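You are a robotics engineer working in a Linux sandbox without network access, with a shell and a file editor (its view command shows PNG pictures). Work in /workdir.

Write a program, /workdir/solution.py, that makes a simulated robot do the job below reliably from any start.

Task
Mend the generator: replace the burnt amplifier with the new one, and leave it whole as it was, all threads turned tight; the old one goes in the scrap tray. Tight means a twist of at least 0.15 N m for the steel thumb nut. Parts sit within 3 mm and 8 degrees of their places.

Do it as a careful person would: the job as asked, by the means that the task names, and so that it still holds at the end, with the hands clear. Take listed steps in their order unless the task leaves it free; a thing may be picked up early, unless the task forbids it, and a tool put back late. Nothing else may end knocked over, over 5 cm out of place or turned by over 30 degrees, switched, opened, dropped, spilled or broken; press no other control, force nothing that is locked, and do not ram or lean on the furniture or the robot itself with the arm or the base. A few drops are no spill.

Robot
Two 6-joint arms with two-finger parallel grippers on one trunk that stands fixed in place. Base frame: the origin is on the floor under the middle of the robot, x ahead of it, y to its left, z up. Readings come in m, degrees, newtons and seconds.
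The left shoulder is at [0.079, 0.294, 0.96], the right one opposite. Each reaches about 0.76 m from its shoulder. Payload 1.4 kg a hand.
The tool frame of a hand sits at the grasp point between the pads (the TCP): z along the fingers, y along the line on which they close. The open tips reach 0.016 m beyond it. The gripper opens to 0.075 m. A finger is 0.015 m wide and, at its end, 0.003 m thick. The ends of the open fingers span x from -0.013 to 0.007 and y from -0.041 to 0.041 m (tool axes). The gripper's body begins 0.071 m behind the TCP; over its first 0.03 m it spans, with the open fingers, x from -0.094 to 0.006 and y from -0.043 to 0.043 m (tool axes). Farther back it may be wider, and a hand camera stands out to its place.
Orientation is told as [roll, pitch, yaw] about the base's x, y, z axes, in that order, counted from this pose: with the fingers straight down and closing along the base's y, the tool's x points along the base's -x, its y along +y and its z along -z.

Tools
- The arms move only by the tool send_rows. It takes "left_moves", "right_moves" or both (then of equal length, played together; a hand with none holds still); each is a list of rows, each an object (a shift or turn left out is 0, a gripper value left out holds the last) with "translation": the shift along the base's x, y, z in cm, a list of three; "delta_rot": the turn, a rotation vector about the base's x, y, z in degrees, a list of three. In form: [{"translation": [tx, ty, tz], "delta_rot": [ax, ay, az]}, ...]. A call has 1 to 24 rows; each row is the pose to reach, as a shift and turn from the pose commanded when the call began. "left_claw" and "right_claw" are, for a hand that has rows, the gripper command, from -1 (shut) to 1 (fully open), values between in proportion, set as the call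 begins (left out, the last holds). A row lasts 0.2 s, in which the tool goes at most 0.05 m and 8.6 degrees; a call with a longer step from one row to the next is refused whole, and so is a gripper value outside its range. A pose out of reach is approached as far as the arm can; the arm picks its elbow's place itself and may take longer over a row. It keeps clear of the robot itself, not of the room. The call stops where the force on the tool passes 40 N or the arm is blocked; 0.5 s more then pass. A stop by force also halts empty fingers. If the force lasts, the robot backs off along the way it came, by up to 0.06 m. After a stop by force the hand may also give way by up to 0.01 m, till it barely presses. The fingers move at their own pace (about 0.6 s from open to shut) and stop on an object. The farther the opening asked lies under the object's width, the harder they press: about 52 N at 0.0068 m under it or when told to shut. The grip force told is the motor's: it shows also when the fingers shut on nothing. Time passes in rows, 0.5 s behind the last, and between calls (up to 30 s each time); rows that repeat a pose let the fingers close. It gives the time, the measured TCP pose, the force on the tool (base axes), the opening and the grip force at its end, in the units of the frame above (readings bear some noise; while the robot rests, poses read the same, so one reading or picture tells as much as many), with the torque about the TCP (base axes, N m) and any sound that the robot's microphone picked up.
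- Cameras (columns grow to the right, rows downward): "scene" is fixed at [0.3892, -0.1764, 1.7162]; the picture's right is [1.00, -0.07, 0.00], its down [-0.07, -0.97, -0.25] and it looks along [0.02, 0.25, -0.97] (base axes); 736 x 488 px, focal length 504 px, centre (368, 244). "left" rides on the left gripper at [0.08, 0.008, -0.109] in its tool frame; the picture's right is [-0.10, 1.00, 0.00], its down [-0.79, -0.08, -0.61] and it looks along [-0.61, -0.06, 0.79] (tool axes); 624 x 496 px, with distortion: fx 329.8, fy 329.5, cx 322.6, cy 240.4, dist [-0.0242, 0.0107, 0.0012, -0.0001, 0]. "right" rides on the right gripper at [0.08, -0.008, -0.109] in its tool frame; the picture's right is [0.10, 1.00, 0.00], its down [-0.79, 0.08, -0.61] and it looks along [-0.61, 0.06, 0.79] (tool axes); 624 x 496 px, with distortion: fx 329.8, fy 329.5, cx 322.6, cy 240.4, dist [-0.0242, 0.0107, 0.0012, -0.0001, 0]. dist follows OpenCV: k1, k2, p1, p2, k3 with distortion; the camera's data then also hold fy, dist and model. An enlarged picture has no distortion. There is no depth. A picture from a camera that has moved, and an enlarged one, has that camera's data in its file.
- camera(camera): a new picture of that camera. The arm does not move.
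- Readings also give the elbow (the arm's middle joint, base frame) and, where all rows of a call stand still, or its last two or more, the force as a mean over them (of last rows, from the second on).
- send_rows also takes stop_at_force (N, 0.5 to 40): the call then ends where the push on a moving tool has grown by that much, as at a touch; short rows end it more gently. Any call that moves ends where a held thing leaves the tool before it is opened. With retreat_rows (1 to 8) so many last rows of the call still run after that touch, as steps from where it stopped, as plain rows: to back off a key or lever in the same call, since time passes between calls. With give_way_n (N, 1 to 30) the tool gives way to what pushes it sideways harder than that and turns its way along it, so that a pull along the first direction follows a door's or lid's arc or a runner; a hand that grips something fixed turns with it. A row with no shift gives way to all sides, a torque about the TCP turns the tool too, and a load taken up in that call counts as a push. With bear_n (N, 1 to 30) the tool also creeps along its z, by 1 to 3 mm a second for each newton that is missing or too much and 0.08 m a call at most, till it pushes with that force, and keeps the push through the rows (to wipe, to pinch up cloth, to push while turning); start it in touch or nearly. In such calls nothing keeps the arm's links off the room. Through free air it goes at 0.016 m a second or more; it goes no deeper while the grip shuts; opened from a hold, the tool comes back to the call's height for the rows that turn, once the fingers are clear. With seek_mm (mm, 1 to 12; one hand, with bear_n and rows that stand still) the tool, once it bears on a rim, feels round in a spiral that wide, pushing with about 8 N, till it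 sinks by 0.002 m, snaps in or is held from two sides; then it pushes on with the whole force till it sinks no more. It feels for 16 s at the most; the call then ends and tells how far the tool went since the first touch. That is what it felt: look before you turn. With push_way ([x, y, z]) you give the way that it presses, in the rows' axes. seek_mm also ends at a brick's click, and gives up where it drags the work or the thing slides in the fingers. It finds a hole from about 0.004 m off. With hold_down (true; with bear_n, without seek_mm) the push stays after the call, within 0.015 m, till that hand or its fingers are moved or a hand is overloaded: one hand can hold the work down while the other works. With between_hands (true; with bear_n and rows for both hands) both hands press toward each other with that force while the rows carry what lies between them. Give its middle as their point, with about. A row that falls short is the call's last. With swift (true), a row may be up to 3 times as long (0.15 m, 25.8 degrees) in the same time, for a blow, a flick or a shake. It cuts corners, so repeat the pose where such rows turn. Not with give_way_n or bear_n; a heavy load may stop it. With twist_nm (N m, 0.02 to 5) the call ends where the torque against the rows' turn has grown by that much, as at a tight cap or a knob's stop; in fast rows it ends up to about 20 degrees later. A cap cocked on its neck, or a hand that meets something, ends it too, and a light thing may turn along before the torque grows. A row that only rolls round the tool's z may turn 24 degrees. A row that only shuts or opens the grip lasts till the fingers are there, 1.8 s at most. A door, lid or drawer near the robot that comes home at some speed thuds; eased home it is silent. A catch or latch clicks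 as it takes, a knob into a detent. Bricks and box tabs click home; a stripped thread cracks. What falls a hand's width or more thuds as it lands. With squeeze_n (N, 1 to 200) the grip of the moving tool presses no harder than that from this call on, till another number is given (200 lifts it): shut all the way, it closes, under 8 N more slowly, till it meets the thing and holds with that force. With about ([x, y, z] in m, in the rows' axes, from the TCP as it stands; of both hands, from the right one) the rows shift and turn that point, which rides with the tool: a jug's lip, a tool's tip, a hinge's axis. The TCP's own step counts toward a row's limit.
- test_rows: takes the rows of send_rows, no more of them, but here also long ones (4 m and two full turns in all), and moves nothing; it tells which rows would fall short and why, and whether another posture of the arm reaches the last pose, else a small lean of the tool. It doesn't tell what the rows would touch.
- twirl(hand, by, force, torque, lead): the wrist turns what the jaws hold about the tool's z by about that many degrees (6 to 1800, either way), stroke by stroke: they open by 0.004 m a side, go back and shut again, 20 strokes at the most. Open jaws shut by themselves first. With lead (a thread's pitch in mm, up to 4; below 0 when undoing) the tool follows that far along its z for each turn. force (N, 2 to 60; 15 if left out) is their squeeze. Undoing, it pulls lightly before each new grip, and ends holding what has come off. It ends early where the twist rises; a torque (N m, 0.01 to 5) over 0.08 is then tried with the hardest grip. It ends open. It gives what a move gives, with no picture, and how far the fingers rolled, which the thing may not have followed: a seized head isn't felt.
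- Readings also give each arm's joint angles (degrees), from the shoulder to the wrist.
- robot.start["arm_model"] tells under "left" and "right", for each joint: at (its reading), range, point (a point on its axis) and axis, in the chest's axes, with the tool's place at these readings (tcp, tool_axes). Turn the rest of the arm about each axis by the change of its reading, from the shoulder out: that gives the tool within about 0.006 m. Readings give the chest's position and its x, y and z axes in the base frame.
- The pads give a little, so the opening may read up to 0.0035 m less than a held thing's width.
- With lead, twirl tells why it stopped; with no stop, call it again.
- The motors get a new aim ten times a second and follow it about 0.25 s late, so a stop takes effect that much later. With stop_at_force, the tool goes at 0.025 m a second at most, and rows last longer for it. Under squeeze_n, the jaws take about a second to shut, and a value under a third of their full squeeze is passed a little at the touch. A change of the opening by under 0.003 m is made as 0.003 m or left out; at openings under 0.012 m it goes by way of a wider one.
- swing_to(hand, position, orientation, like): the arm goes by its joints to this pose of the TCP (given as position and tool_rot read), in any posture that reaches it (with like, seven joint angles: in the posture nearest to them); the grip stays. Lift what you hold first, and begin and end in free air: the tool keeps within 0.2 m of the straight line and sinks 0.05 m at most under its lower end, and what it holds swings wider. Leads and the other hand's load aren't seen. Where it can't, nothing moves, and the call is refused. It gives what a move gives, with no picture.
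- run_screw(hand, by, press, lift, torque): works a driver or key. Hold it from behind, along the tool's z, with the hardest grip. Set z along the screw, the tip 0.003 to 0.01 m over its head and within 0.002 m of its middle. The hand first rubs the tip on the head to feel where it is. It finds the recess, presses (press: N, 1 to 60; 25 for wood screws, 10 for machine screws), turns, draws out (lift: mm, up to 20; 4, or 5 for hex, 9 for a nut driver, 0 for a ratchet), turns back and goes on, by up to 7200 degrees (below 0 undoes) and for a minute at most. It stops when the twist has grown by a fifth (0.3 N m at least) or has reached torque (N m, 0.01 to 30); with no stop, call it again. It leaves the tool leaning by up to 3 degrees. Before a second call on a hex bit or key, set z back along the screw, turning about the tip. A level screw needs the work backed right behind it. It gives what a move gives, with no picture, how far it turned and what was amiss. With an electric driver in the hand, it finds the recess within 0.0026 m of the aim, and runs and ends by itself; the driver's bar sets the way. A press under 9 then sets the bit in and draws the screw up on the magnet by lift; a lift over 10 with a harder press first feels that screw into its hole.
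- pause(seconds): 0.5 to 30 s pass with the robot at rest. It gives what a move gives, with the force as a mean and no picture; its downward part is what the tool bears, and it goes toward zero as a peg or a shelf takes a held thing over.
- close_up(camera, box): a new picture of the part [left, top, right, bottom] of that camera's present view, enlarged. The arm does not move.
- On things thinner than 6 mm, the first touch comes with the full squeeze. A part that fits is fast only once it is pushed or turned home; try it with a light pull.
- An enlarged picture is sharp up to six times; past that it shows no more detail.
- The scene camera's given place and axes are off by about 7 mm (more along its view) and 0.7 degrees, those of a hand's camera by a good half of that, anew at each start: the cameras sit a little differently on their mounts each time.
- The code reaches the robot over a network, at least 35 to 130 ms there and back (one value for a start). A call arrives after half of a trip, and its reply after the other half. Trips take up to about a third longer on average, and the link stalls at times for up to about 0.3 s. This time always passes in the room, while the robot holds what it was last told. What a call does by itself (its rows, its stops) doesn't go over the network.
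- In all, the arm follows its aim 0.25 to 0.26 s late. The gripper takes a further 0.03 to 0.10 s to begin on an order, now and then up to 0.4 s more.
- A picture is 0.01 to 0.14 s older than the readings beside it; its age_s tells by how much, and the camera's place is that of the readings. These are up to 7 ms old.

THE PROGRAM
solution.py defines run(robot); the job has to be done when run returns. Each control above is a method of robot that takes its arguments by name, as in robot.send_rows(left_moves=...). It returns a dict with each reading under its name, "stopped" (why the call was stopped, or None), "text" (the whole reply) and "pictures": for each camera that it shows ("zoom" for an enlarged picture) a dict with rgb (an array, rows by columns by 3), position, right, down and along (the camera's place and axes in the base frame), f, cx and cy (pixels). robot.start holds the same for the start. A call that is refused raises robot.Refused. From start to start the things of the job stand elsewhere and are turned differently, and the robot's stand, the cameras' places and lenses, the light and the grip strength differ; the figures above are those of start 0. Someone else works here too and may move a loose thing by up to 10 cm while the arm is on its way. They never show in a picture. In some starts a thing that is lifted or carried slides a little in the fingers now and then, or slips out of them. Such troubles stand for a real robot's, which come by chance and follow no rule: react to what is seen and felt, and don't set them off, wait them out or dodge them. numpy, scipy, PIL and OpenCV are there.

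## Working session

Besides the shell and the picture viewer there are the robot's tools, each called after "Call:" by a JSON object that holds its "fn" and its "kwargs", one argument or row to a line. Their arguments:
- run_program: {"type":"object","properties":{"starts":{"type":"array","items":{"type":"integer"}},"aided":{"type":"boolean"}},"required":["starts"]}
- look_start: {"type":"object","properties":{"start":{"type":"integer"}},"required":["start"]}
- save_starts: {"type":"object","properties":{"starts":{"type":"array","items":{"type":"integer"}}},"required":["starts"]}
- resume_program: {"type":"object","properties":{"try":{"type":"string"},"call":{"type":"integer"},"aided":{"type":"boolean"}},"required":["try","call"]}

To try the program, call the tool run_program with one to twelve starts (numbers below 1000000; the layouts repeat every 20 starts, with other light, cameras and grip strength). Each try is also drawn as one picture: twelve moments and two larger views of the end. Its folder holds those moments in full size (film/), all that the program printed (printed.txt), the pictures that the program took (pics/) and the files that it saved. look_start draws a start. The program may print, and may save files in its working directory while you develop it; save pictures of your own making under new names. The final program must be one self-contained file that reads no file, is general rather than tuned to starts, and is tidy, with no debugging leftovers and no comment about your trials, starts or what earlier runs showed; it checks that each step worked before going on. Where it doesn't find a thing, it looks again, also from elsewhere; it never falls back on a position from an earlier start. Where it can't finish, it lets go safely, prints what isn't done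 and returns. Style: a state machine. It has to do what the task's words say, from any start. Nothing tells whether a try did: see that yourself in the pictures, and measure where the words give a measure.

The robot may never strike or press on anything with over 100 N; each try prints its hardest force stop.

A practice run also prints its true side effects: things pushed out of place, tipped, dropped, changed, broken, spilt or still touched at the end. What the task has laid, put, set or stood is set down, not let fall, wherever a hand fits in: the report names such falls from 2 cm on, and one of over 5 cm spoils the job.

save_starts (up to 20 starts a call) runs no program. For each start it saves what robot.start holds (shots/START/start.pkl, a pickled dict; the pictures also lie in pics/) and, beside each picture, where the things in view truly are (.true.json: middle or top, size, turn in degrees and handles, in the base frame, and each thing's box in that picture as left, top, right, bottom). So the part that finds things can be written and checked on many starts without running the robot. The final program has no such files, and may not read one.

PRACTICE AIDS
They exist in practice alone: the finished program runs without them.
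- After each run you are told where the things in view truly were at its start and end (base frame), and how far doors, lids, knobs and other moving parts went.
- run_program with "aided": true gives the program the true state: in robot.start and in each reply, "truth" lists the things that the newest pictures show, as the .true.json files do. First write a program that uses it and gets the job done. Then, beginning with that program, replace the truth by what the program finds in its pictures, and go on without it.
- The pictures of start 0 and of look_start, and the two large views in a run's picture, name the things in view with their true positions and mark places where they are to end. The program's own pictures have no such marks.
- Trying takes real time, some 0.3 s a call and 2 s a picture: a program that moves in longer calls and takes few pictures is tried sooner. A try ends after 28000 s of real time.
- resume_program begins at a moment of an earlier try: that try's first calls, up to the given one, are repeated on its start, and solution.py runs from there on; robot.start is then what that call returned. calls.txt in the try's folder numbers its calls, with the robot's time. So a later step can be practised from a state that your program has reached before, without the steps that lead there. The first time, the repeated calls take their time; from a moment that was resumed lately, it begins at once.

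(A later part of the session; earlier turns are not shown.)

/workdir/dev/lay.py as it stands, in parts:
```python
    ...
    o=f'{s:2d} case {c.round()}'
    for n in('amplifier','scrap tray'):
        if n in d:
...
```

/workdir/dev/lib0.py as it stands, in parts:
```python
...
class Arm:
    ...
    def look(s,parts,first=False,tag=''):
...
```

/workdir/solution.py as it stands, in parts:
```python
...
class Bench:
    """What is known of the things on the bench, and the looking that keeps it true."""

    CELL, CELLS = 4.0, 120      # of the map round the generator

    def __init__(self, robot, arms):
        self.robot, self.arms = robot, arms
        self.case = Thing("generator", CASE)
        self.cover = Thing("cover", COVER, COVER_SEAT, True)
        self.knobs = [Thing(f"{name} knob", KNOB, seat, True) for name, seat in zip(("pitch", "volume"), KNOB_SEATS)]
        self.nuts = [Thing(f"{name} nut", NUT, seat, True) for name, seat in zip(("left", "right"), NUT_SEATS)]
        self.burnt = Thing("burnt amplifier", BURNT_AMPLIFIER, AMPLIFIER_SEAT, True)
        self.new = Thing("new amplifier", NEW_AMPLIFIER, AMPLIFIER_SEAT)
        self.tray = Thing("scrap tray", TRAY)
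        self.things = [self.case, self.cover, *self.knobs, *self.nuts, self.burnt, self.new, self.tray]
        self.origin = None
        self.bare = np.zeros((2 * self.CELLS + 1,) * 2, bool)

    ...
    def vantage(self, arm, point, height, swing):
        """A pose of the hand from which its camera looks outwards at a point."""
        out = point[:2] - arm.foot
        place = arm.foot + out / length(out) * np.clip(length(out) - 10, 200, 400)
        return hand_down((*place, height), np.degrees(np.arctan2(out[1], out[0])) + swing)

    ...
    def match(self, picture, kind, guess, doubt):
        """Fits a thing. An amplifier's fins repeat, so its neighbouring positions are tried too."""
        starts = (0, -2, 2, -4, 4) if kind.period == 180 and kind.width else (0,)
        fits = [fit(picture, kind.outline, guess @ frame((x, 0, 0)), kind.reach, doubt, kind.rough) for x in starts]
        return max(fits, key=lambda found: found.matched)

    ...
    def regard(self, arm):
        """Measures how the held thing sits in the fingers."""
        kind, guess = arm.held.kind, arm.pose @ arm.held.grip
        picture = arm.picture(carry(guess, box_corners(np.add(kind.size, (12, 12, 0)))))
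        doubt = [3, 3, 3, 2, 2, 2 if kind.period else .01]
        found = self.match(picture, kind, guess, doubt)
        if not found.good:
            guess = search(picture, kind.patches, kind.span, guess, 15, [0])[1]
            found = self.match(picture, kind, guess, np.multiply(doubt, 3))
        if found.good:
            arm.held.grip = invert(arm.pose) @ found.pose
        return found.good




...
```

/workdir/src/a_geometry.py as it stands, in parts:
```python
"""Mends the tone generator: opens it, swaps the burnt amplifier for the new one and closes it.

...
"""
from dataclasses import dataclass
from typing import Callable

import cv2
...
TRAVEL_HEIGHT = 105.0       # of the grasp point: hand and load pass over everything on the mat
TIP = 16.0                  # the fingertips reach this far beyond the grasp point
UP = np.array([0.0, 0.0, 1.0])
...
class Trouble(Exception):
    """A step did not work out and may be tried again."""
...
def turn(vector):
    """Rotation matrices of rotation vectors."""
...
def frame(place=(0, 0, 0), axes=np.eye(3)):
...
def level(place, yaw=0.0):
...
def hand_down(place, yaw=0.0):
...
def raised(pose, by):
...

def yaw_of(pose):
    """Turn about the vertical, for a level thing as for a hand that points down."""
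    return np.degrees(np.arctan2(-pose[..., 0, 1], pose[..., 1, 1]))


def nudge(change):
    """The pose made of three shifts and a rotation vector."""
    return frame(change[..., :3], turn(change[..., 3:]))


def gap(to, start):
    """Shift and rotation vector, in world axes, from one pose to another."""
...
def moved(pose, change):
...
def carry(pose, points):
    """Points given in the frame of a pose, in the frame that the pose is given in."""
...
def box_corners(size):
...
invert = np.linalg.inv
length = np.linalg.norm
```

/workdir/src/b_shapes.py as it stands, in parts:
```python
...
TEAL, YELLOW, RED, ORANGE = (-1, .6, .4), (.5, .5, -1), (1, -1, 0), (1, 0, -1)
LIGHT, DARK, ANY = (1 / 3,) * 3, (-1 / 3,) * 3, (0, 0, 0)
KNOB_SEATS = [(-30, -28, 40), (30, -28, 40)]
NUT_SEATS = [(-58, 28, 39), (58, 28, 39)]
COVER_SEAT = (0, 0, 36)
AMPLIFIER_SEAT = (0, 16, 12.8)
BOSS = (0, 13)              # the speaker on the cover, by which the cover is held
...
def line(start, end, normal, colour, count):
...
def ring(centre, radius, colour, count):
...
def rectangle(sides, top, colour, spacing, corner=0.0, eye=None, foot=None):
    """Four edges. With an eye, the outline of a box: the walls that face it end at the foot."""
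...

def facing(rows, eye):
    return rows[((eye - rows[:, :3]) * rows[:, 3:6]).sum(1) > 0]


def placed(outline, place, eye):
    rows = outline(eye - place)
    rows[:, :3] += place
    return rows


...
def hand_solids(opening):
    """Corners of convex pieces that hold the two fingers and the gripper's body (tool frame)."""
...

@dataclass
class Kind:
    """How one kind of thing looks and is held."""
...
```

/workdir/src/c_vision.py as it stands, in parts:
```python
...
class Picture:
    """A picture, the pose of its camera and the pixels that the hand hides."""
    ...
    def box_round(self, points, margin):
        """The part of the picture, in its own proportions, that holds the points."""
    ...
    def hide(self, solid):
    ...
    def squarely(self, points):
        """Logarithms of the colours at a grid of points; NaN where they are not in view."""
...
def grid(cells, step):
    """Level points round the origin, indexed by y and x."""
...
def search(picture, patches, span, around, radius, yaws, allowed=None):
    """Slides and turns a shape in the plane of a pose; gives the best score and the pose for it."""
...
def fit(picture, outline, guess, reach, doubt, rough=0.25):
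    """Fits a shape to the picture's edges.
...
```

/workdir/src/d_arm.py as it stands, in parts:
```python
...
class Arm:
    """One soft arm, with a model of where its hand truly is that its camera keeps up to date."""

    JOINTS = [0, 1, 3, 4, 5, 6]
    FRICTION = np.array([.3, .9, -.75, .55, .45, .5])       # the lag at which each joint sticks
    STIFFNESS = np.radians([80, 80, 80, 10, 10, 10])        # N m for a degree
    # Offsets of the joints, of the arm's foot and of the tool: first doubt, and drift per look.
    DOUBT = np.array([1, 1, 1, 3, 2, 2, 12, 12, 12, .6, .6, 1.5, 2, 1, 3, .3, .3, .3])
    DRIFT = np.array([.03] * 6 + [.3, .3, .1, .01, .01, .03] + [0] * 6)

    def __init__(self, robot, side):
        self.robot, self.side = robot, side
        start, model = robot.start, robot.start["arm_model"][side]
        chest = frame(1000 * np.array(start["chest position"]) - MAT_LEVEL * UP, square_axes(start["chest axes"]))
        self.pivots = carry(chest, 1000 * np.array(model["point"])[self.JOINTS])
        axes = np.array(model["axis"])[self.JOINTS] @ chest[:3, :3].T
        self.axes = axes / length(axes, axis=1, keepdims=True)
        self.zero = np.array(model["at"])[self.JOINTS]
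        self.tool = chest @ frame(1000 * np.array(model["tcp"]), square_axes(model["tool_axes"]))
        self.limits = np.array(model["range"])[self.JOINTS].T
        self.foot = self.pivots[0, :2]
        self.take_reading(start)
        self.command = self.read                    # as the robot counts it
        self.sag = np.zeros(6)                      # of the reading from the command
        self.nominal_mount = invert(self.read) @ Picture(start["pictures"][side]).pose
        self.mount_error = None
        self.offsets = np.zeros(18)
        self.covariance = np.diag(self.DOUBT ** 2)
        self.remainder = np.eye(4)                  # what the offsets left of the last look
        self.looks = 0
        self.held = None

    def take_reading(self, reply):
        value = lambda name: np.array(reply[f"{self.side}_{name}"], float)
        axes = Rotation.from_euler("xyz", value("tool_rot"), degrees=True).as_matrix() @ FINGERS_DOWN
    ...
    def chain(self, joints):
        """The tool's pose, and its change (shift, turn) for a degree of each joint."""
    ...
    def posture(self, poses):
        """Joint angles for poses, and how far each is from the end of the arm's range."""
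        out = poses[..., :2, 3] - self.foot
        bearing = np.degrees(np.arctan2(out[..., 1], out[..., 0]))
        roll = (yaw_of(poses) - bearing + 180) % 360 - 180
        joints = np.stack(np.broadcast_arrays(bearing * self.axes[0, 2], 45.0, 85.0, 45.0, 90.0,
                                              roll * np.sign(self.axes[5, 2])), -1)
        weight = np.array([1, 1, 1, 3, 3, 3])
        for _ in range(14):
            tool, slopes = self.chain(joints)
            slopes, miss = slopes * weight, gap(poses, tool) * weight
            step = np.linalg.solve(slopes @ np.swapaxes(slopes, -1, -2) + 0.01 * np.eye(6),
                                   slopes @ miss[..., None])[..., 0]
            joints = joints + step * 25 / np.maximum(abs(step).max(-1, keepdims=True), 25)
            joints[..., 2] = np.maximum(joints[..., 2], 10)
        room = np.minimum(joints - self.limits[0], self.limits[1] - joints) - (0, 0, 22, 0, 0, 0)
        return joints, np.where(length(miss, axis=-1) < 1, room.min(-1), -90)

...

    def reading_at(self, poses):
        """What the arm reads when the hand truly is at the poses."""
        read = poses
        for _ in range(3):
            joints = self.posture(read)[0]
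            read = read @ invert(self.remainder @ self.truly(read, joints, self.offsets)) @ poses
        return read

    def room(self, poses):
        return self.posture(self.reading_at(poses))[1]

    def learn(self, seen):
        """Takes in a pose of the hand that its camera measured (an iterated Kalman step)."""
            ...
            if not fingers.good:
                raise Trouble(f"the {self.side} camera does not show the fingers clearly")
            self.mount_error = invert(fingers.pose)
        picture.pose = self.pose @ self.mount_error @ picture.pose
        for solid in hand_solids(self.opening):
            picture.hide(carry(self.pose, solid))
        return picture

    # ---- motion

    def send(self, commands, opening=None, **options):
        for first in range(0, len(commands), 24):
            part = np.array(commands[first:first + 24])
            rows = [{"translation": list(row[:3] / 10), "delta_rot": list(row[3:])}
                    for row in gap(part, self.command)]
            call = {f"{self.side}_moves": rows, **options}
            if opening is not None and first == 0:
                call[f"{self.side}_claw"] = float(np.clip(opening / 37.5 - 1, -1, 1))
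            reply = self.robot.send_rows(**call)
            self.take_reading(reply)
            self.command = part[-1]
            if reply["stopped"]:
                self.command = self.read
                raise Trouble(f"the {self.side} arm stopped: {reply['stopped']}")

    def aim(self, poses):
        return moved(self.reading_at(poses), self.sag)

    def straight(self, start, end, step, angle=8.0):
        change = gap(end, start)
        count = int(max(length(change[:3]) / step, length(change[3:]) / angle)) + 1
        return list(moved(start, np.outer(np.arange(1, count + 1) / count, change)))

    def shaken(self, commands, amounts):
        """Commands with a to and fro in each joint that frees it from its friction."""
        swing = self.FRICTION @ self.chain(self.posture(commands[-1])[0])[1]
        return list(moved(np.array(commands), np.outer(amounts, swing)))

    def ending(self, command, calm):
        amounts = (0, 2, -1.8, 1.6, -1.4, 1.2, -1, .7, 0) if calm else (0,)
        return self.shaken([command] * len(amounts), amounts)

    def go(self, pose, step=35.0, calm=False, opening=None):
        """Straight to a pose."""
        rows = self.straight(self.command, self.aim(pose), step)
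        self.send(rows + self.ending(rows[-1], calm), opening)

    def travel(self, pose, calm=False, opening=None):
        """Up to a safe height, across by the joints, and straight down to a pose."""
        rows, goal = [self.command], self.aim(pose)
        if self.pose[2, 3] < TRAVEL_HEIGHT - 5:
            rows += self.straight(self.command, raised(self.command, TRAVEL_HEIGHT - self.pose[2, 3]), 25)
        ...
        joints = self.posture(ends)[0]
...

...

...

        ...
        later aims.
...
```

View /workdir/view/m.png

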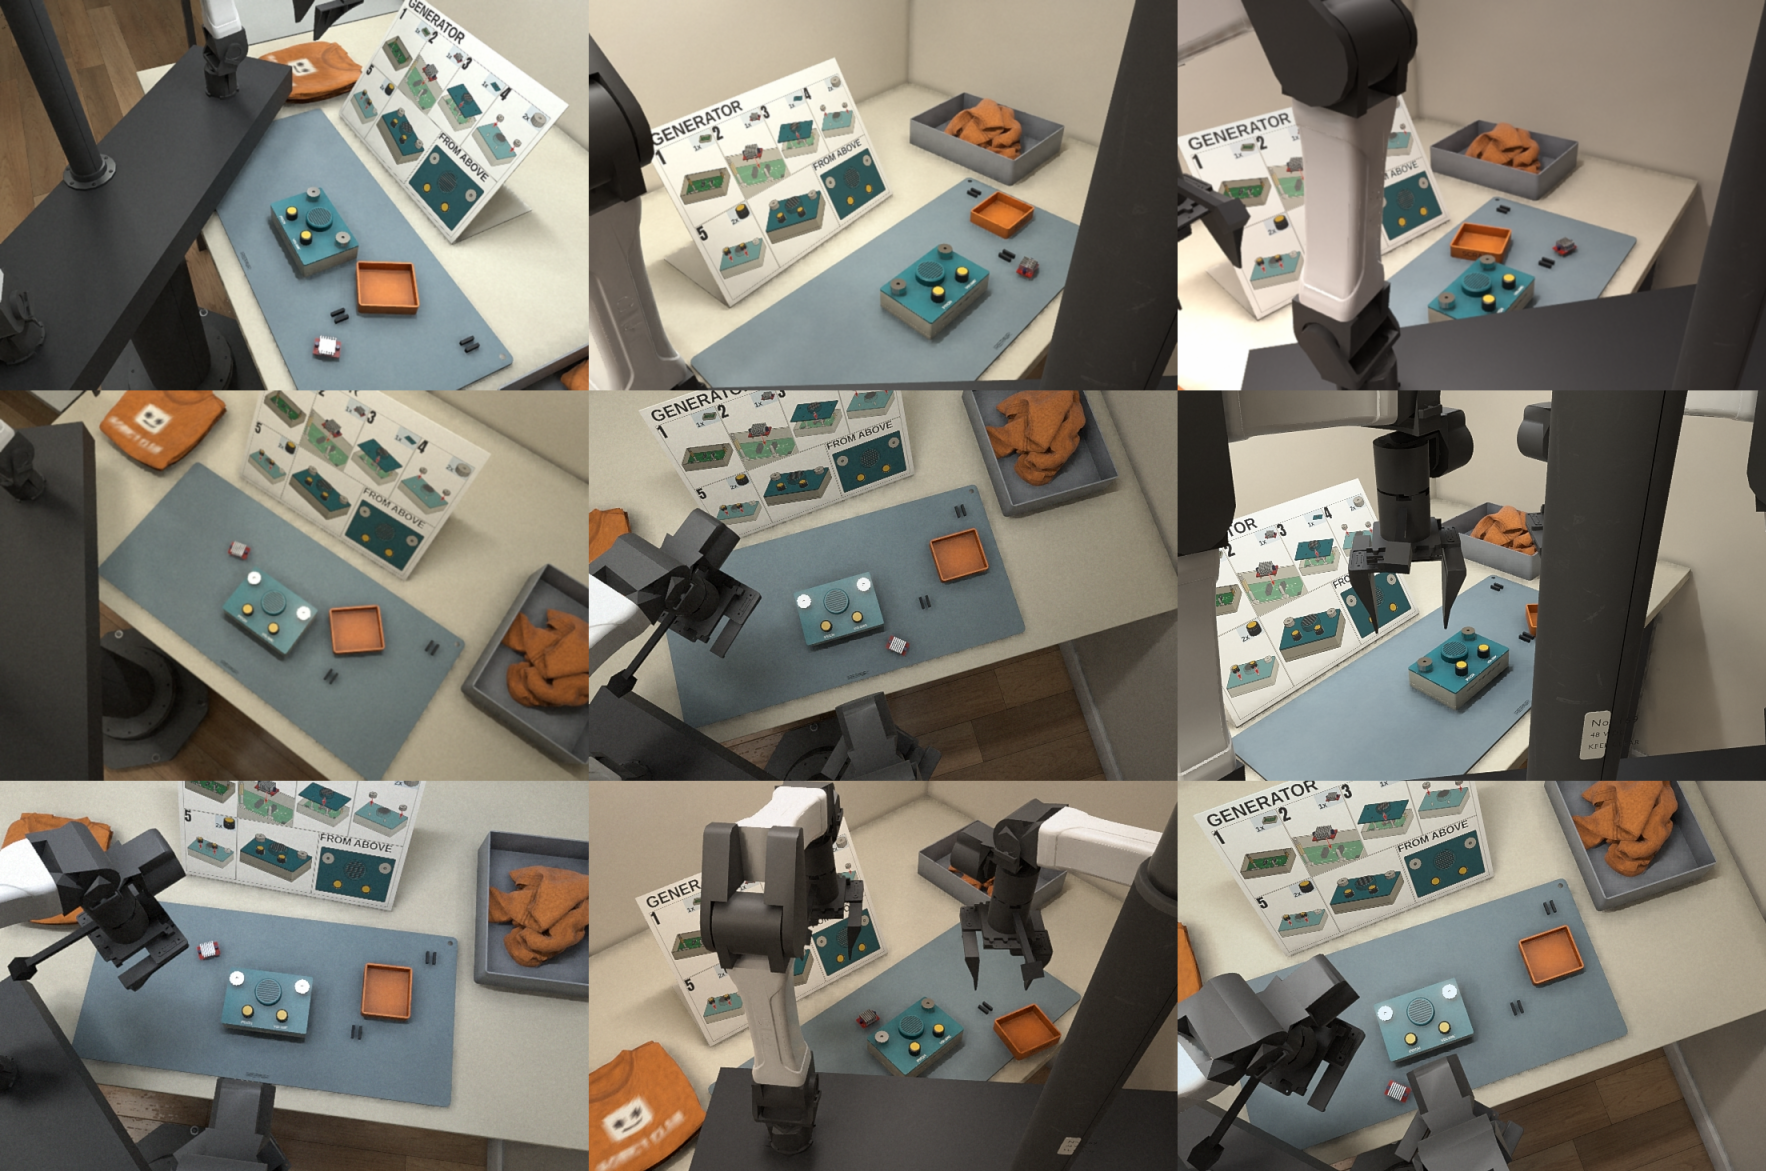

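```bash
cd /workdir && mkdir -p old && cp -r src old/src_1 && python3 - <<'E'
import re
p='src/a_geometry.py'; s=open(p).read()
s=s.replace('''from dataclasses import dataclass
from typing import Callable
''','''from collections import Counter
from dataclasses import dataclass, replace
from enum import Enum
from functools import partial
from itertools import combinations, product
from typing import Callable
''')
s=s.replace('''def nudge(change):''','''def lean_of(pose):
    """How far the z axis is from the vertical."""
    return np.degrees(np.arccos(np.clip(abs(pose[..., 2, 2]), 0, 1)))


def on_mat(pose):
    return level(pose[:3, 3] * (1, 1, 0), yaw_of(pose))


def nudge(change):''')
open(p,'w').write(s)

p='src/b_shapes.py'; s=open(p).read()
i=s.index('@dataclass\nclass Kind')
s=s[:i]+'''def hand_points(opening):
    """Points all over the fingers, the gripper's body and the camera (tool frame)."""
    camera = box_corners((44, 60, 44)) + (80, 0, -131)
    return np.array([a + share * (b - a) for solid in (*hand_solids(opening), camera)
                     for a, b in combinations(solid, 2) for share in (0, 1 / 3, 2 / 3, 1)])


@dataclass
class Kind:
    """How one kind of thing looks, is held and goes into its seat."""
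    size: tuple
    period: float           # the turn after which it looks the same; 0 if it is round
    outline: Callable       # eye -> edges, for the exact pose
    patches: np.ndarray     # edges whose two sides are compared in the coarse search
    span: float             # the distance of these two sides from the edge
    reach: float = 3.0      # how far from a guess its edges are looked for
    rough: float = 0.25     # how far its true edges may lie from the outline
    hold: tuple = (0, 0, 0)     # where the grasp point goes
    width: float = 0.0          # between the fingers
    entry: float = 0.0          # the height over its seat at which it meets its studs or sockets
    push: float = 0.0           # N that take it home, and out again

    @property
    def opening(self):
        return self.width + 18


AMPLIFIER_ENDS = np.vstack(
    [line((20 * s, -10, 9), (20 * s, 10, 9), (s, 0, 0), RED, 4) for s in (-1, 1)]
    + [line((14 * s, 13 * t, 9), (19 * s, 13 * t, 9), (0, t, 0), RED, 2) for s in (-1, 1) for t in (-1, 1)]
    + [line((12.5 * s, 6 * t, 9), (12.5 * s, 12 * t, 9), (-s, 0, 0), RED, 1) for s in (-1, 1) for t in (-1, 1)])
COVER_PATCHES = np.vstack([rectangle((150, 104), 3, TEAL, 14, corner=8), ring((*BOSS, 17), 21, np.negative(TEAL), 16)])
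CASE_PATCHES = np.vstack([rectangle(sides, 36, DARK, 12) for sides in ((144, 98), (139, 93))])

KNOB = Kind((22, 22, 16.3), 0, knob_outline, ring((0, 0, 16.3), 8.1, YELLOW, 12), 3,
            hold=(0, 0, 19), width=20.5, entry=11, push=14)
NUT = Kind((25, 25, 14), 0, nut_outline, ring((0, 0, 14), 12.3, ANY, 16), 2, rough=0.5,
           hold=(0, 0, 19), width=23.8, entry=12, push=3)
COVER = Kind((150, 104, 17), 360, cover_outline, COVER_PATCHES, 7, reach=6,
             hold=(*BOSS, 22), width=46.8, entry=15, push=3)
NEW_AMPLIFIER = Kind((40, 26, 21), 180, amplifier_outline, AMPLIFIER_ENDS, 3, reach=1.5,
                     hold=(0, 0, 26.5), width=23.5, entry=6.4, push=17)
BURNT_AMPLIFIER = replace(NEW_AMPLIFIER, outline=partial(amplifier_outline, board=DARK),
                          patches=rectangle((42, 28), 10, DARK, 6), span=5)
OPEN_CASE = Kind((150, 104, 57), 180, case_outline, CASE_PATCHES, 4, reach=8, hold=(*BOSS, 58), width=46.8)
TRAY = Kind((96, 86, 24), 180, tray_outline, rectangle((96, 86), 12, ORANGE, 12, corner=8), 10, reach=8, rough=1)
TRAY_FLOOR = 4.0
THREAD_PITCH = 0.8


'''
s=s.replace('''def placed(outline, place, eye):
    rows = outline(eye - place)
    rows[:, :3] += place
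    return rows
''','''def shifted(rows, place):
    return np.hstack([rows[:, :3] + place, rows[:, 3:]])
''')
s=s.replace('''def facing(rows, eye):
    return rows[((eye - rows[:, :3]) * rows[:, 3:6]).sum(1) > 0]


''','')
open(p,'w').write(s)

p='src/d_arm.py'; s=open(p).read()
i=s.index('    # ---- motion')
s=s[:i]+'''    # ---- motion

    def send(self, commands, opening=None, **options):
        """Plays commands. Tells whether a stop on twist ended them; any other stop is trouble."""
        for first in range(0, len(commands), 24):
            part = np.array(commands[first:first + 24])
            rows = [{"translation": list(row[:3] / 10), "delta_rot": list(row[3:])}
                    for row in gap(part, self.command)]
            call = {f"{self.side}_moves": rows, **options}
            if opening is not None and first == 0:
                call[f"{self.side}_claw"] = float(np.clip(opening / 37.5 - 1, -1, 1))
            reply = self.robot.send_rows(**call)
            self.take_reading(reply)
            self.command = self.read if reply["stopped"] else part[-1]
            if reply["stopped"] and "twist_nm" in options and self.holding:
                return True
            if reply["stopped"]:
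                raise Trouble(f"the {self.side} arm stopped: {reply['stopped']}")
        return False

    def aim(self, poses, force=0.0):
        """Commands under which the hand rests at the poses, bearing down with that force."""
        read = self.reading_at(poses)
        slopes = self.chain(self.posture(read)[0])[1]
        lag = -np.asarray(force)[..., None] * np.degrees(slopes[..., 2]) / 1000 / self.STIFFNESS
        return moved(read, self.sag + (lag[..., None, :] @ slopes)[..., 0, :])

    def straight(self, start, end, step, angle=8.0):
        change = gap(end, start)
        count = int(max(length(change[:3]) / step, length(change[3:]) / angle)) + 1
        return list(moved(start, np.outer(np.arange(1, count + 1) / count, change)))

    def shaken(self, commands, amounts):
        """Commands with a to and fro in each joint that frees it from its friction."""
        swing = self.FRICTION @ self.chain(self.posture(commands[-1])[0])[1]
        return list(moved(np.array(commands), np.outer(amounts, swing)))

    def ending(self, command, calm):
        amounts = (0, 2, -1.8, 1.6, -1.4, 1.2, -1, .7, 0) if calm else (0,)
        return self.shaken([command] * len(amounts), amounts)

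    def go(self, pose, step=25.0, force=0.0):
        """Straight to a pose."""
        rows = self.straight(self.command, self.aim(pose, force), step)
        self.send(rows + rows[-1:])

    def travel(self, pose, calm=False, opening=None):
        """Up to a safe height, across by the joints, and straight down to a pose."""
        rows, goal = [self.command], self.aim(pose)
        if self.pose[2, 3] < TRAVEL_HEIGHT - 5:
            rows += self.straight(self.command, self.aim(aloft(self.pose)), 25)
        ends = np.array([rows[-1], self.aim(aloft(pose))])
        path = self.chain(np.linspace(*self.posture(ends)[0], 201))[0]
        path = moved(path, np.linspace(*gap(ends, path[[0, -1]]), 201))
        path[:, 2, 3] = np.maximum(path[:, 2, 3], ends[:, 2, 3].min())
        steps = gap(path[1:], path[:-1])
        effort = np.cumsum(np.maximum(length(steps[:, :3], axis=1) / 36, length(steps[:, 3:], axis=1) / 7.4))
        rows += list(path[1:][np.searchsorted(effort, np.linspace(0, effort[-1], int(effort[-1]) + 2)[1:])])
        rows += [rows[-1]] + self.straight(rows[-1], goal, 25)
        self.send(rows[1:] + self.ending(goal, calm), opening)

    def ease(self, pose, step=3.0, force=None):
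        """Slowly and exactly to a pose close by; gives the miss.

        With a force the hand is meant to bear on something there. In free air the miss corrects
        later aims.
        """
        rows = self.straight(self.command, self.aim(pose, force or 0), step, 3)
        fading = [-1.6, 1.45, -1.3, 1.15, -1, .85, -.6, 0]
        amounts = [1.6 * (-1) ** k for k in range(len(rows))][::-1] + fading
        self.send(self.shaken(rows + rows[-1:] * len(fading), amounts))
        if force is None:
            self.sag += np.clip(gap(self.reading_at(pose), self.read), -8, 8) * (.5, .5, .4, .4, .4, .4)
        return pose[:3, 3] - self.pose[:3, 3]

    def settle(self, pose, within=1.2):
        for _ in range(3):
            if length(self.ease(pose) * (1, 1, .6)) < within:
                break

    def shoulder_stroke(self):
        """Shift and turn of the hand for each degree by which the shoulder alone lowers it."""
        slope = self.chain(self.joints)[1][1]
        return -np.sign(slope[2]) * slope

    def grip(self, opening, squeeze=200):
        self.send([self.command], opening, squeeze_n=squeeze)

    @property
    def holding(self):
        return self.held is not None and abs(self.opening - self.held.kind.width) < 3

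    def rolling(self, pose, by, step, rise=0.0):
        """Poses that turn the hand about the vertical through its grasp point."""
        shares = np.linspace(0, 1, int(np.ceil(abs(by) / step)) + 1)[1:]
        return moved(pose, np.outer(shares, (0, 0, rise, 0, 0, by)))


'''
s=s.replace('''    def reading_at(self, poses):
        """What the arm reads when the hand truly is at the poses."""
        read = poses
        for _ in range(3):''','''    def reading_at(self, poses, rounds=3):
        """What the arm reads when the hand truly is at the poses."""
        read = poses
        for _ in range(rounds):''')
s=s.replace('''    def room(self, poses):
        return self.posture(self.reading_at(poses))[1]

''','''    def bearing(self, places):
        out = places[..., :2] - self.foot
        return np.degrees(np.arctan2(out[..., 1], out[..., 0]))

''')
s=s.replace('''        out = poses[..., :2, 3] - self.foot
        bearing = np.degrees(np.arctan2(out[..., 1], out[..., 0]))
''','''        bearing = self.bearing(poses[..., :3, 3])
''')
s=s.replace("DOUBT = np.array([1, 1, 1, 3, 2, 2, 12, 12, 12, .6, .6, 1.5,","DOUBT = np.array([1, 1, 1, 3, 2, 2, 25, 25, 12, .6, .6, 3,")
s=s.replace('''        self.held = None

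    def take_reading''','''        self.held = None
        self.whole_view = None

    def take_reading''')
open(p,'w').write(s)

p='src/a_geometry.py'; s=open(p).read()
s=s.replace('''def yaw_of(pose):''','''def aloft(pose):
    return raised(pose, np.maximum(TRAVEL_HEIGHT - pose[..., 2, 3], 0))


def yaw_of(pose):''')
open(p,'w').write(s)
E
cat > src/e_bench.py <<'E'
# ------------------------------------------------------------------------------------- bench

@dataclass(eq=False)
class Thing:
    name: str
    kind: Kind
    seat: tuple = None          # its place in the generator
    fitted: bool = False
    pose: np.ndarray = None     # in the world, while it lies loose
    grip: np.ndarray = None     # in the tool frame, while it is held


class Generator:
    """The case and whatever is fitted on top of it, as one thing."""

    name, fitted = "generator", False

    def __init__(self, cover, knobs, nuts):
        self.cover, self.parts = cover, [cover, *knobs, *nuts]
        self.pose = self.grip = None

    def outline(self, eye):
        return np.vstack([shifted(part.kind.outline(eye - part.seat), part.seat) for part in self.parts if part.fitted])

    @property
    def kind(self):
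        if not self.cover.fitted:
            return OPEN_CASE
        return replace(OPEN_CASE, period=360, outline=self.outline, patches=shifted(COVER.patches, COVER_SEAT), span=7)


class Bench:
    """What is known of the things on the bench, and the looking that keeps it true."""

    MIDDLE, CELL, CELLS = np.array([400.0, 50.0, 0.0]), 4.0, 130    # of the map of the mat

    def __init__(self, robot):
        self.robot = robot
        self.arms = [Arm(robot, side) for side in ("left", "right")]
        self.cover = Thing("cover", COVER, COVER_SEAT, True)
        self.knobs = [Thing(f"{name} knob", KNOB, seat, True) for name, seat in zip(("pitch", "volume"), KNOB_SEATS)]
        self.nuts = [Thing(f"{name} nut", NUT, seat, True) for name, seat in zip(("left", "right"), NUT_SEATS)]
        self.burnt = Thing("burnt amplifier", BURNT_AMPLIFIER, AMPLIFIER_SEAT, True)
        self.new = Thing("new amplifier", NEW_AMPLIFIER, AMPLIFIER_SEAT)
        self.tray = Thing("scrap tray", TRAY)
        self.generator = Generator(self.cover, self.knobs, self.nuts)
        self.things = [self.generator, self.cover, *self.knobs, *self.nuts, self.burnt, self.new, self.tray]
        self.cells = self.MIDDLE + grid(self.CELLS, self.CELL)
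        self.bare = np.zeros(self.cells.shape[:2], bool)    # where the mat itself was seen
        self.overview = None

    def seat_of(self, thing):
        return self.generator.pose @ frame(thing.seat)

    def pose_of(self, thing):
        return self.seat_of(thing) if thing.fitted else thing.pose

    def standing(self, but=None):
        """The things that stand on the bench by themselves."""
        return [thing for thing in self.things
                if thing is not but and not thing.fitted and thing.pose is not None and thing.grip is None]

    def nearest_arm(self, pose):
        return min(self.arms, key=lambda arm: length(pose[:2, 3] - arm.foot))

    # ---- the map of the mat

    def lookup(self, layer, points):
        index = np.round((points - self.MIDDLE)[..., :2] / self.CELL).astype(int) + self.CELLS
        column, row = np.moveaxis(np.clip(index, 0, 2 * self.CELLS), -1, 0)
        return layer[row, column]

    def footprint(self, pose, size):
        return (abs(carry(invert(pose), self.cells)[..., :2]) < np.array(size[:2]) / 2).all(-1)

    def depth_in(self, layer):
        """For each cell, how far it lies inside the marked ones."""
        return self.CELL * cv2.distanceTransform(layer.astype(np.uint8), cv2.DIST_L2, 5)

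    def beyond_mat(self):
        """For each cell, how far it lies outside the mat."""
        mat = np.full(self.bare.shape, not self.bare.any(), np.uint8)
        if self.bare.any():
            cv2.fillConvexPoly(mat, cv2.convexHull(cv2.findNonZero(self.bare.astype(np.uint8))), 1)
        return self.depth_in(mat == 0)

    def chart(self, picture):
        """Adds to the map what has the colour of the mat round the generator and hangs together with it."""
        colours = picture.squarely(self.cells)
        under = self.footprint(self.generator.pose, OPEN_CASE.size)
        sample = colours[(self.bare | self.footprint(self.generator.pose, (260, 200))) & ~under]
        sample = sample[np.isfinite(sample[:, 0])]
        if len(sample) < 100:
            return
        off = np.nan_to_num(colours - np.median(sample, 0), nan=9)
        alike = (np.ptp(off, axis=-1) < 0.13) & (abs(off.mean(-1)) < 0.55)
        alike = cv2.morphologyEx(alike.astype(np.uint8), cv2.MORPH_OPEN, np.ones((3, 3), np.uint8))
        near = self.footprint(self.generator.pose, np.add(OPEN_CASE.size, 16))
        labels = cv2.connectedComponents((alike | self.bare | near).astype(np.uint8))[1]
        self.bare = labels == labels[under][0]

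    # ---- points of view

    def scene(self, around=None):
        """A picture from the fixed camera; with points of the world, an enlarged one of these."""
        if around is None:
            self.overview = Picture(self.robot.camera(camera="scene")["pictures"]["scene"])
            return self.overview
        box = self.overview.box_round(around, 12)
        return Picture(self.robot.close_up(camera="scene", box=box)["pictures"]["zoom"])

    def view(self, arm, around=None):
        picture = arm.picture(around)
        if arm.held is not None:
            picture.hide(carry(arm.pose @ arm.held.grip, box_corners(arm.held.kind.size)))
        return picture

    def vantage(self, arm, point, height, swing=0.0):
        """A pose of the hand from which its camera looks outwards at a point."""
        out = point[:2] - arm.foot
        place = arm.foot + out / length(out) * np.clip(length(out) - 10, 210, 500 - 0.6 * height)
        return hand_down((*place, height), arm.bearing(point) + swing)

    def lookouts(self, arm):
        """Poses from which an arm sees the bench: from close to its foot, then all round the generator."""
        side = np.sign(arm.foot[1])
        poses = [level((*arm.foot, 0), -bearing * side) @ hand_down((210, 0, 200)) for bearing in (50, 0)]
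        if self.generator.pose is not None:
            poses += [self.vantage(arm, self.generator.pose[:3, 3], 170, swing) for swing in (0, -55, 55, -100, 100)]
        return poses

    def rest(self, arm):
        """Takes an arm back and to its own side, out of the way."""
        side = np.sign(arm.foot[1])
        pose = hand_down((*(arm.foot + (130, 150 * side)), 205), 49 * side)
        if length(arm.pose[:3, 3] - pose[:3, 3]) > 50:
            arm.travel(pose)

    def employ(self, arm):
        """Makes room for an arm, and pins down its offsets by three views of the generator."""
        for other in self.arms:
            if other is not arm:
                self.rest(other)
        if self.generator.pose is not None:
            for height, swing in ((160, 0), (135, 45), (135, -45))[arm.looks:]:
                arm.travel(self.vantage(arm, self.generator.pose[:3, 3], height, swing), opening=70)
                self.chart(self.sight(arm))

    # ---- the generator, which also tells each arm where its hand is

    def sight(self, arm, disturbed=False):
        """Looks at the generator from the hand. That corrects the hand's pose, or else, where the
        generator may have moved or plainly has, the generator's."""
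        generator, kind = self.generator, self.generator.kind
        picture = self.view(arm)
        found = fit(picture, kind.outline, generator.pose, 5, [3, 3, 3, 1, 1, 1])
        if arm.looks < 2 or disturbed or not found.good:
            guess = search(picture, kind.patches, kind.span, generator.pose, 140, range(-45, 46, 3))[1]
            found = fit(picture, kind.outline, guess, 10, [15, 15, 20, 5, 5, 5])
        if not found.good:
            raise Trouble("the generator is not in view")
        surprise = gap(found.pose, generator.pose)
        if arm.looks >= 3 and (disturbed or length(surprise[:2]) > 5 or abs(surprise[5]) > 1.5):
            generator.pose = on_mat(found.pose)
        correction = generator.pose @ invert(found.pose)
        arm.learn(correction @ arm.pose)
        picture.pose = correction @ picture.pose
        return picture

    # ---- loose, fitted and held things

    def match(self, picture, kind, guess, doubt):
        """Fits a thing. An amplifier's fins repeat, so its neighbouring positions are tried too."""
        starts = (0, -2, 2, -4, 4) if kind.reach < 2 else (0,)
        doubt = np.multiply(doubt, (1, 1, 1, 1, 1, 1 if kind.period else 0.001))
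        fits = [fit(picture, kind.outline, guess @ frame((x, 0, 0)), kind.reach, doubt, kind.rough) for x in starts]
        return max(fits, key=lambda found: found.matched)

    def measure(self, look, thing, guess, leeway=1.0):
        """Takes the exact pose of a loose thing from an enlarged picture, if it is near the guess."""
        kind = thing.kind
        picture = look(carry(guess, box_corners(np.add(kind.size, (16, 16, 0)))))
        guess = search(picture, kind.patches, kind.span, guess, 8, range(-9, 10, 3) if kind.period else [0])[1]
        found = self.match(picture, kind, guess, leeway * np.array([5, 5, 3, .7, .7, 6]))
        if found.good:
            thing.pose = level(found.pose[:3, 3], yaw_of(found.pose))
        return found.good

    def detect(self, look, picture, thing, around, radius, leeway=1.0):
        """Searches a picture for a loose thing, and checks the likeliest places enlarged."""
        kind, rejected, beyond = thing.kind, [], self.beyond_mat()
        for other in self.standing(but=thing):
            picture.hide(carry(other.pose, box_corners(other.kind.size)))

        def allowed(places):
            apart = [length(places - place, axis=-1) > kind.size[1] / 2 for place in rejected]
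            return np.all([self.lookup(beyond, places) < 40, *apart], 0)

        yaws = np.arange(-kind.period / 2, kind.period / 2, 6) if kind.period else [0]
        while len(rejected) < 3:
            score, guess = search(picture, kind.patches, kind.span, around, radius, yaws, allowed)
            if score < 0.22:
                break
            if self.measure(look, thing, guess, leeway):
                return True
            rejected.append(guess[:3, 3])
        return False

    def find(self, thing):
        """Looks over the whole bench for a thing, with one camera after the other."""
        around = level(self.MIDDLE, 0 if thing.pose is None else yaw_of(thing.pose))
        if self.detect(self.scene, self.scene(), thing, around, 400, 2):
            return
        for arm in sorted(self.arms, key=lambda arm: -arm.looks):
            self.employ(arm)
            for pose in self.lookouts(arm):
                arm.travel(pose, opening=70)
                if self.detect(partial(self.view, arm), self.view(arm), thing, around, 400, 2 if arm.looks else 7):
                    return
            self.rest(arm)
            if self.detect(self.scene, self.scene(), thing, around, 400, 2):
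                return
        raise Trouble(f"the {thing.name} is nowhere to be seen")

    def inspect(self, arm, thing):
        """Measures a loose thing from above; it may have been moved since it was last seen."""
        for swing in (0, 50):
            height = 85 if thing.kind.size[0] < 50 else 125
            arm.travel(self.vantage(arm, thing.pose[:3, 3], height + swing, swing))
            if self.detect(partial(self.view, arm), self.view(arm), thing, on_mat(thing.pose), 140):
                return
        self.find(thing)
        raise Trouble(f"the {thing.name} was not where it had been")

    def offset_of(self, arm, thing):
        """How far a part in the generator is from its seat; None if it is not seen there."""
        seat = self.seat_of(thing)
        picture = self.view(arm, carry(seat, box_corners(np.add(thing.kind.size, (12, 12, 0)))))
        found = self.match(picture, thing.kind, seat, [.5, .5, 4, 1, 1, 1])
        return gap(found.pose, seat) if found.good else None

    def regard(self, arm):
        """Measures how the held thing sits in the fingers."""
        kind, guess = arm.held.kind, arm.pose @ arm.held.grip
        picture = arm.picture(carry(guess, box_corners(np.add(kind.size, (12, 12, 0)))))
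        doubt = [3, 3, 3, 2, 2, 2]
        found = self.match(picture, kind, guess, doubt)
        if not found.good:
            guess = search(picture, kind.patches, kind.span, guess, 15, [0])[1]
            found = self.match(picture, kind, guess, np.multiply(doubt, 3))
        if found.good:
            arm.held.grip = invert(arm.pose) @ found.pose
        return found.good


E
cat > src/f_plan.py <<'E'
# ---------------------------------------------------------------------------------- planning

def grasps(kind, leaning):
    """Poses of the hand in a thing's frame: as it shuts, and as it holds the thing afterwards."""
    yaws = (0, 180) if kind.reach < 2 else range(0, 360, 15)
    pitches = range(-42, 43, 7) if leaning else (0,)
    rolls = (0, -7, 7, -14, 14) if leaning and kind.reach < 2 else (0,)
    yaw, pitch, roll = np.array(list(product(yaws, pitches, rolls)), float).T
    lift = 6 * abs(np.sin(np.radians(pitch))) + kind.width / 2 * abs(np.sin(np.radians(roll)))
    tips = hand_down(kind.hold + np.outer(lift - TIP, UP), yaw) @ frame(axes=turn(np.outer(pitch, (0, 1, 0))))
    return tips @ frame(axes=turn(np.outer(roll, (1, 0, 0)))) @ frame(-TIP * UP), tips @ frame(-TIP * UP)


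class Planner:
    """Chooses arms, grasps and places by their cost; what cannot be done costs NEVER."""

    NEVER = 1000.0
    CROSSBAR = 135.0            # the robot's own beam overhangs the bench up to this x
    NEAREST = 190.0             # that the grasp point comes to its arm's foot

    def __init__(self, bench):
        self.bench = bench

    def obstacles(self, target, seated):
        """Pose, size and corner radius of what stands in the way of a hand at the target."""
        bench, solids = self.bench, []
        if seated:
            parts = [part for part in bench.generator.parts if part.fitted and part is not target]
            return [(bench.seat_of(part) @ frame((*BOSS, 0)), (48, 48, 17), 24) if part is bench.cover
                    else (bench.seat_of(part), part.kind.size, part.kind.size[0] / 2) for part in parts]
        for thing in bench.standing(but=target):
            x, y, z = thing.kind.size
            if thing is bench.tray:
                solids += [(thing.pose @ frame((s * (x / 2 - 2), 0, 0)), (4, y, z), 0) for s in (-1, 1)]
                solids += [(thing.pose @ frame((0, s * (y / 2 - 2), 0)), (x, 4, z), 0) for s in (-1, 1)]
            else:
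                solids.append((thing.pose, thing.kind.size, 0))
        return solids

    def reach(self, arm, poses):
        """Degrees to spare in the arm's joints, and the turn of its wrist."""
        joints, room = arm.posture(arm.reading_at(poses, 1))
        return np.where(length(poses[..., :2, 3] - arm.foot, axis=-1) < self.NEAREST, -90, room), joints[..., 5]

    def cost(self, arm, poses, target, seated=False):
        """Of taking the open hand down to each of the poses."""
        shape, poses = poses.shape[:-2], poses.reshape(-1, 4, 4)
        costs = np.full(len(poses), self.NEVER)
        near = np.flatnonzero(length(poses[:, :2, 3] - arm.foot, axis=1) < 520 + 5 * lean_of(poses))
        if len(near):
            room, wrist = self.reach(arm, np.array([poses[near], aloft(poses[near])]))
            room, wrist = room.min(0), wrist[0]
            near, room, wrist = near[room > 1], room[room > 1], wrist[room > 1]
            costs[near] = (lean_of(poses[near]) + 0.04 * abs(wrist) + np.maximum(12 - room, 0)
                           + self.crowding(poses[near], target, seated))
        return np.minimum(costs, self.NEVER).reshape(shape)

    def crowding(self, poses, target, seated):
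        bench = self.bench
        points = carry(poses, np.unique(hand_points(target.kind.opening).round(), axis=0))
        clearance = np.minimum(points[..., 0] - self.CROSSBAR, points[..., 2] + 6).min(-1)
        for pose, size, radius in self.obstacles(target, seated):
            local = carry(invert(pose), points)
            beside = length(np.maximum(abs(local[..., :2]) - np.array(size[:2]) / 2 + radius, 0), axis=-1) - radius
            clearance = np.minimum(clearance, np.maximum(beside, local[..., 2] - size[2]).min(-1))
        low_over_unknown = ((points[..., 2] < 9) & ~bench.lookup(bench.bare, points)).any(-1)
        astray = np.maximum(bench.lookup(bench.beyond_mat(), points).max(-1) - 30, 0)
        return np.where(clearance < 1, self.NEVER, 4 * np.maximum(7 - clearance, 0) + 12 * low_over_unknown + astray / 5)

    def free_spots(self, thing, margin, yaws, keep_free=()):
        """Poses on the bare mat where a thing has that margin all round."""
        bench = self.bench
        free = bench.bare.copy()
        for pose, size in [*keep_free, *((other.pose, other.kind.size) for other in bench.standing(but=thing))]:
            free &= ~bench.footprint(pose, size)
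        depth = bench.depth_in(free)
        places = bench.cells[::4, ::4][depth[::4, ::4] > margin]
        spots = level(places[:, None], np.array(yaws, float)).reshape(-1, 4, 4)
        points = (grid(5, 0.1) * thing.kind.size).reshape(-1, 3)
        return spots[bench.lookup(depth, carry(spots, points)).min(-1) > margin]

    def parking(self, arm, thing, grasp, onward=None):
        """Where to lay a thing that the arm holds in that grasp; onward: the next arm and its grasp."""
        bench, keep_free = self.bench, []
        if thing is not bench.cover and bench.cover.fitted:
            spot = self.parking(arm, bench.cover, hand_down(COVER.hold))
            keep_free.append((spot, np.add(COVER.size, 24)))
        for margin in (28, 18, 9) if thing is not bench.cover else (16, 8):
            spots = self.free_spots(thing, margin, range(0, 360, 30), keep_free)
            away = length(spots[:, :2, 3] - bench.generator.pose[:2, 3], axis=1)
            spots, away = spots[np.argsort(away)[:2400]], np.sort(away)[:2400]
            costs = self.cost(arm, spots @ grasp, thing) + away / 12
            if onward is not None:
                costs += self.cost(onward[0], spots @ onward[1], thing)
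            if len(spots) and costs.min() < self.NEVER:
                return spots[costs.argmin()]
        raise Trouble(f"there is no room for the {thing.name}")

    def seats(self, thing):
        """The poses in which a part is at home; a knob is best put back as it was turned."""
        yaws = np.arange(0, 360, thing.kind.period or 30)
        turned = np.minimum(yaws, 360 - yaws) if thing.kind is KNOB else 0 * yaws
        return self.bench.seat_of(thing) @ level((0, 0, 0), yaws), np.minimum(turned, 30)

    def tray_places(self):
        """Poses for the burnt amplifier on the floor of the tray, and what speaks against each."""
        offsets = [(0, 0), (-12, 0), (12, 0), (0, -9), (0, 9)]
        x, y, yaw, tilt = np.array([(*offset, yaw, tilt) for offset, yaw, tilt
                                    in product(offsets, range(0, 360, 30), (0, -11, 11, -22, 22))], float).T
        height = TRAY_FLOOR + BURNT_AMPLIFIER.size[0] / 2 * abs(np.sin(np.radians(tilt)))
        places = level(np.column_stack([x, y, height]), yaw) @ frame(axes=turn(np.outer(tilt, (0, 1, 0))))
        return on_mat(self.bench.tray.pose) @ places, abs(tilt) / 2 + np.hypot(x, y) / 2

    def stroke_range(self, arm, place):
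        """The widest sweep of the hand's yaw about a point."""
        yaws = arm.bearing(place) + np.arange(-130, 131, 2.0)
        barred = np.flatnonzero(np.r_[True, self.reach(arm, hand_down(place, yaws))[0] < 6, True])
        widest = np.diff(barred).argmax()
        if barred[widest + 1] - barred[widest] < 30:
            raise Trouble("a nut is out of reach")
        return yaws[barred[widest]], yaws[barred[widest + 1] - 2]

    def workplace(self, arm):
        """The nearest pose of the generator at which the arm can turn both nuts freely."""
        generator = self.bench.generator
        spots = np.concatenate([[generator.pose], self.free_spots(generator, 10, [yaw_of(generator.pose)])])
        places = carry(spots, np.add(NUT_SEATS, NUT.hold))
        room = self.reach(arm, hand_down(places, arm.bearing(places)))[0].min(-1)
        if room[0] > 10:
            return generator.pose
        return spots[np.argmin(length(spots[:, :2, 3] - generator.pose[:2, 3], axis=1) + 20 * np.maximum(18 - room, 0))]


E
grep -n "^pull\|^turn" runs/011_start15/log.txt | tail -22 | cut -c1-150
```

```text
117:turn     t=349 p=[58.33 28.19 57.52] r=[-0.16  0.47 99.7 ] F=[6.7, -2.4, 1.6] M=[0.01, 0.16, -0.08] op=0.0238 g=31.2  stops so far: 1, the hardest
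119:pull     t=351 p=[56.9  27.66 58.03] r=[-0.22  0.76 99.89] F=[1.7, -0.5, -3.2] M=[-0.11, -0.04, -0.05] op=0.0238 g=31.5  stops so far: 1, the hard
122:turn     t=362 p=[58.53 27.75 57.94] r=[ 0.45  0.49 99.4 ] F=[6.4, -1.7, 0.0] M=[-0.13, -0.07, -0.05] op=0.0238 g=26.1  stops so far: 1, the harde
124:pull     t=364 p=[57.   27.73 58.17] r=[ 0.27  0.86 99.79] F=[-1.5, 0.4, -4.3] M=[-0.08, -0.15, -0.03] op=0.0238 g=26.8  stops so far: 1, the hard
127:turn     t=375 p=[58.18 27.68 56.92] r=[-0.08  0.59 99.5 ] F=[3.8, -0.3, 0.6] M=[-0.21, -0.21, -0.08] op=0.0238 g=31.2  stops so far: 1, the harde
129:pull     t=376 p=[56.77 27.52 57.45] r=[-0.15  0.88 99.69] F=[-0.2, -0.2, -2.3] M=[-0.16, -0.17, -0.07] op=0.0238 g=30.8  stops so far: 1, the har
132:turn     t=388 p=[57.84 29.86 56.66] r=[  0.49   0.29 100.  ] F=[7.6, -2.0, 0.6] M=[0.05, 0.14, -0.09] op=0.0238 g=26.3  stops so far: 1, the hard
134:pull     t=389 p=[56.19 28.93 56.88] r=[  0.38   0.78 100.19] F=[-1.1, 0.3, -3.3] M=[-0.08, -0.04, -0.06] op=0.0238 g=25.5  stops so far: 1, the h
137:turn     t=401 p=[57.99 28.13 59.52] r=[-0.08  0.58 99.7 ] F=[0.7, 0.1, 0.7] M=[-0.05, -0.02, -0.06] op=0.0238 g=26.3  stops so far: 1, the hardes
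139:pull     t=402 p=[57.07 27.63 60.53] r=[-0.13  0.78 99.69] F=[0.2, 0.0, -6.5] M=[-0.1, 0.02, -0.07] op=0.0238 g=25.7  stops so far: 1, the hardest
142:turn     t=414 p=[58.11 27.28 57.92] r=[ 0.03  0.5  99.9 ] F=[-0.8, 0.0, 0.5] M=[-0.1, 0.01, -0.09] op=0.0238 g=26.3  stops so far: 1, the hardest
144:pull     t=415 p=[56.86 27.42 58.85] r=[-0.13  0.77 99.99] F=[-0.8, 0.0, -4.0] M=[-0.11, -0.04, -0.04] op=0.0238 g=26.3  stops so far: 1, the hard
147:turn     t=426 p=[58.26 26.46 56.43] r=[ 0.1   0.72 99.69] F=[-0.7, 0.5, -0.3] M=[-0.04, 0.0, -0.07] op=0.0238 g=25.7  stops so far: 1, the hardes
149:pull     t=428 p=[56.84 27.43 57.45] r=[-0.07  0.99 99.99] F=[-1.6, 0.9, -4.1] M=[-0.1, 0.0, -0.05] op=0.0238 g=26.1  stops so far: 1, the hardest
152:turn     t=439 p=[58.23 27.91 58.02] r=[ 0.1   0.74 99.3 ] F=[4.5, -1.4, 0.6] M=[-0.17, -0.15, -0.07] op=0.0238 g=25.6  stops so far: 1, the harde
154:pull     t=441 p=[56.87 28.18 58.76] r=[-0.07  1.   99.59] F=[2.1, -1.2, -2.2] M=[-0.15, -0.12, -0.05] op=0.0238 g=25.5  stops so far: 1, the hard
157:turn     t=452 p=[58.14 27.73 57.25] r=[  0.28   0.34 100.  ] F=[5.8, -2.9, -0.9] M=[0.03, 0.15, -0.03] op=0.0238 g=32.2  stops so far: 1, the har
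159:pull     t=453 p=[56.79 27.23 57.86] r=[  0.19   0.73 100.09] F=[0.3, 0.0, -2.0] M=[-0.05, 0.1, -0.03] op=0.0238 g=31.8  stops so far: 1, the hard
162:turn     t=465 p=[62.87 26.46 62.95] r=[ 0.39 -0.66 99.73] F=[2.1, -0.5, 2.5] M=[-0.02, -0.02, -0.07] op=0.0238 g=26.7  stops so far: 1, the harde
164:pull     t=466 p=[55.26 24.   64.35] r=[-0.32  1.24 99.78] F=[0.9, -0.3, -1.3] M=[-0.02, 0.01, 0.0] op=0.0238 g=25.5  stops so far: 1, the hardest
167:turn     t=481 p=[64.75 26.37 58.86] r=[ 0.72 -0.79 99.53] F=[1.8, -1.9, 1.4] M=[0.13, -0.02, -0.01] op=0.0184 g=30.5  stops so far: 1, the hardes
169:pull     t=483 p=[63.42 26.01 59.48] r=[ 0.66 -0.5  99.72] F=[-0.4, -0.8, -6.8] M=[-0.05, -0.06, -0.02] op=0.0184 g=30.8  stops so far: 1, the har
```

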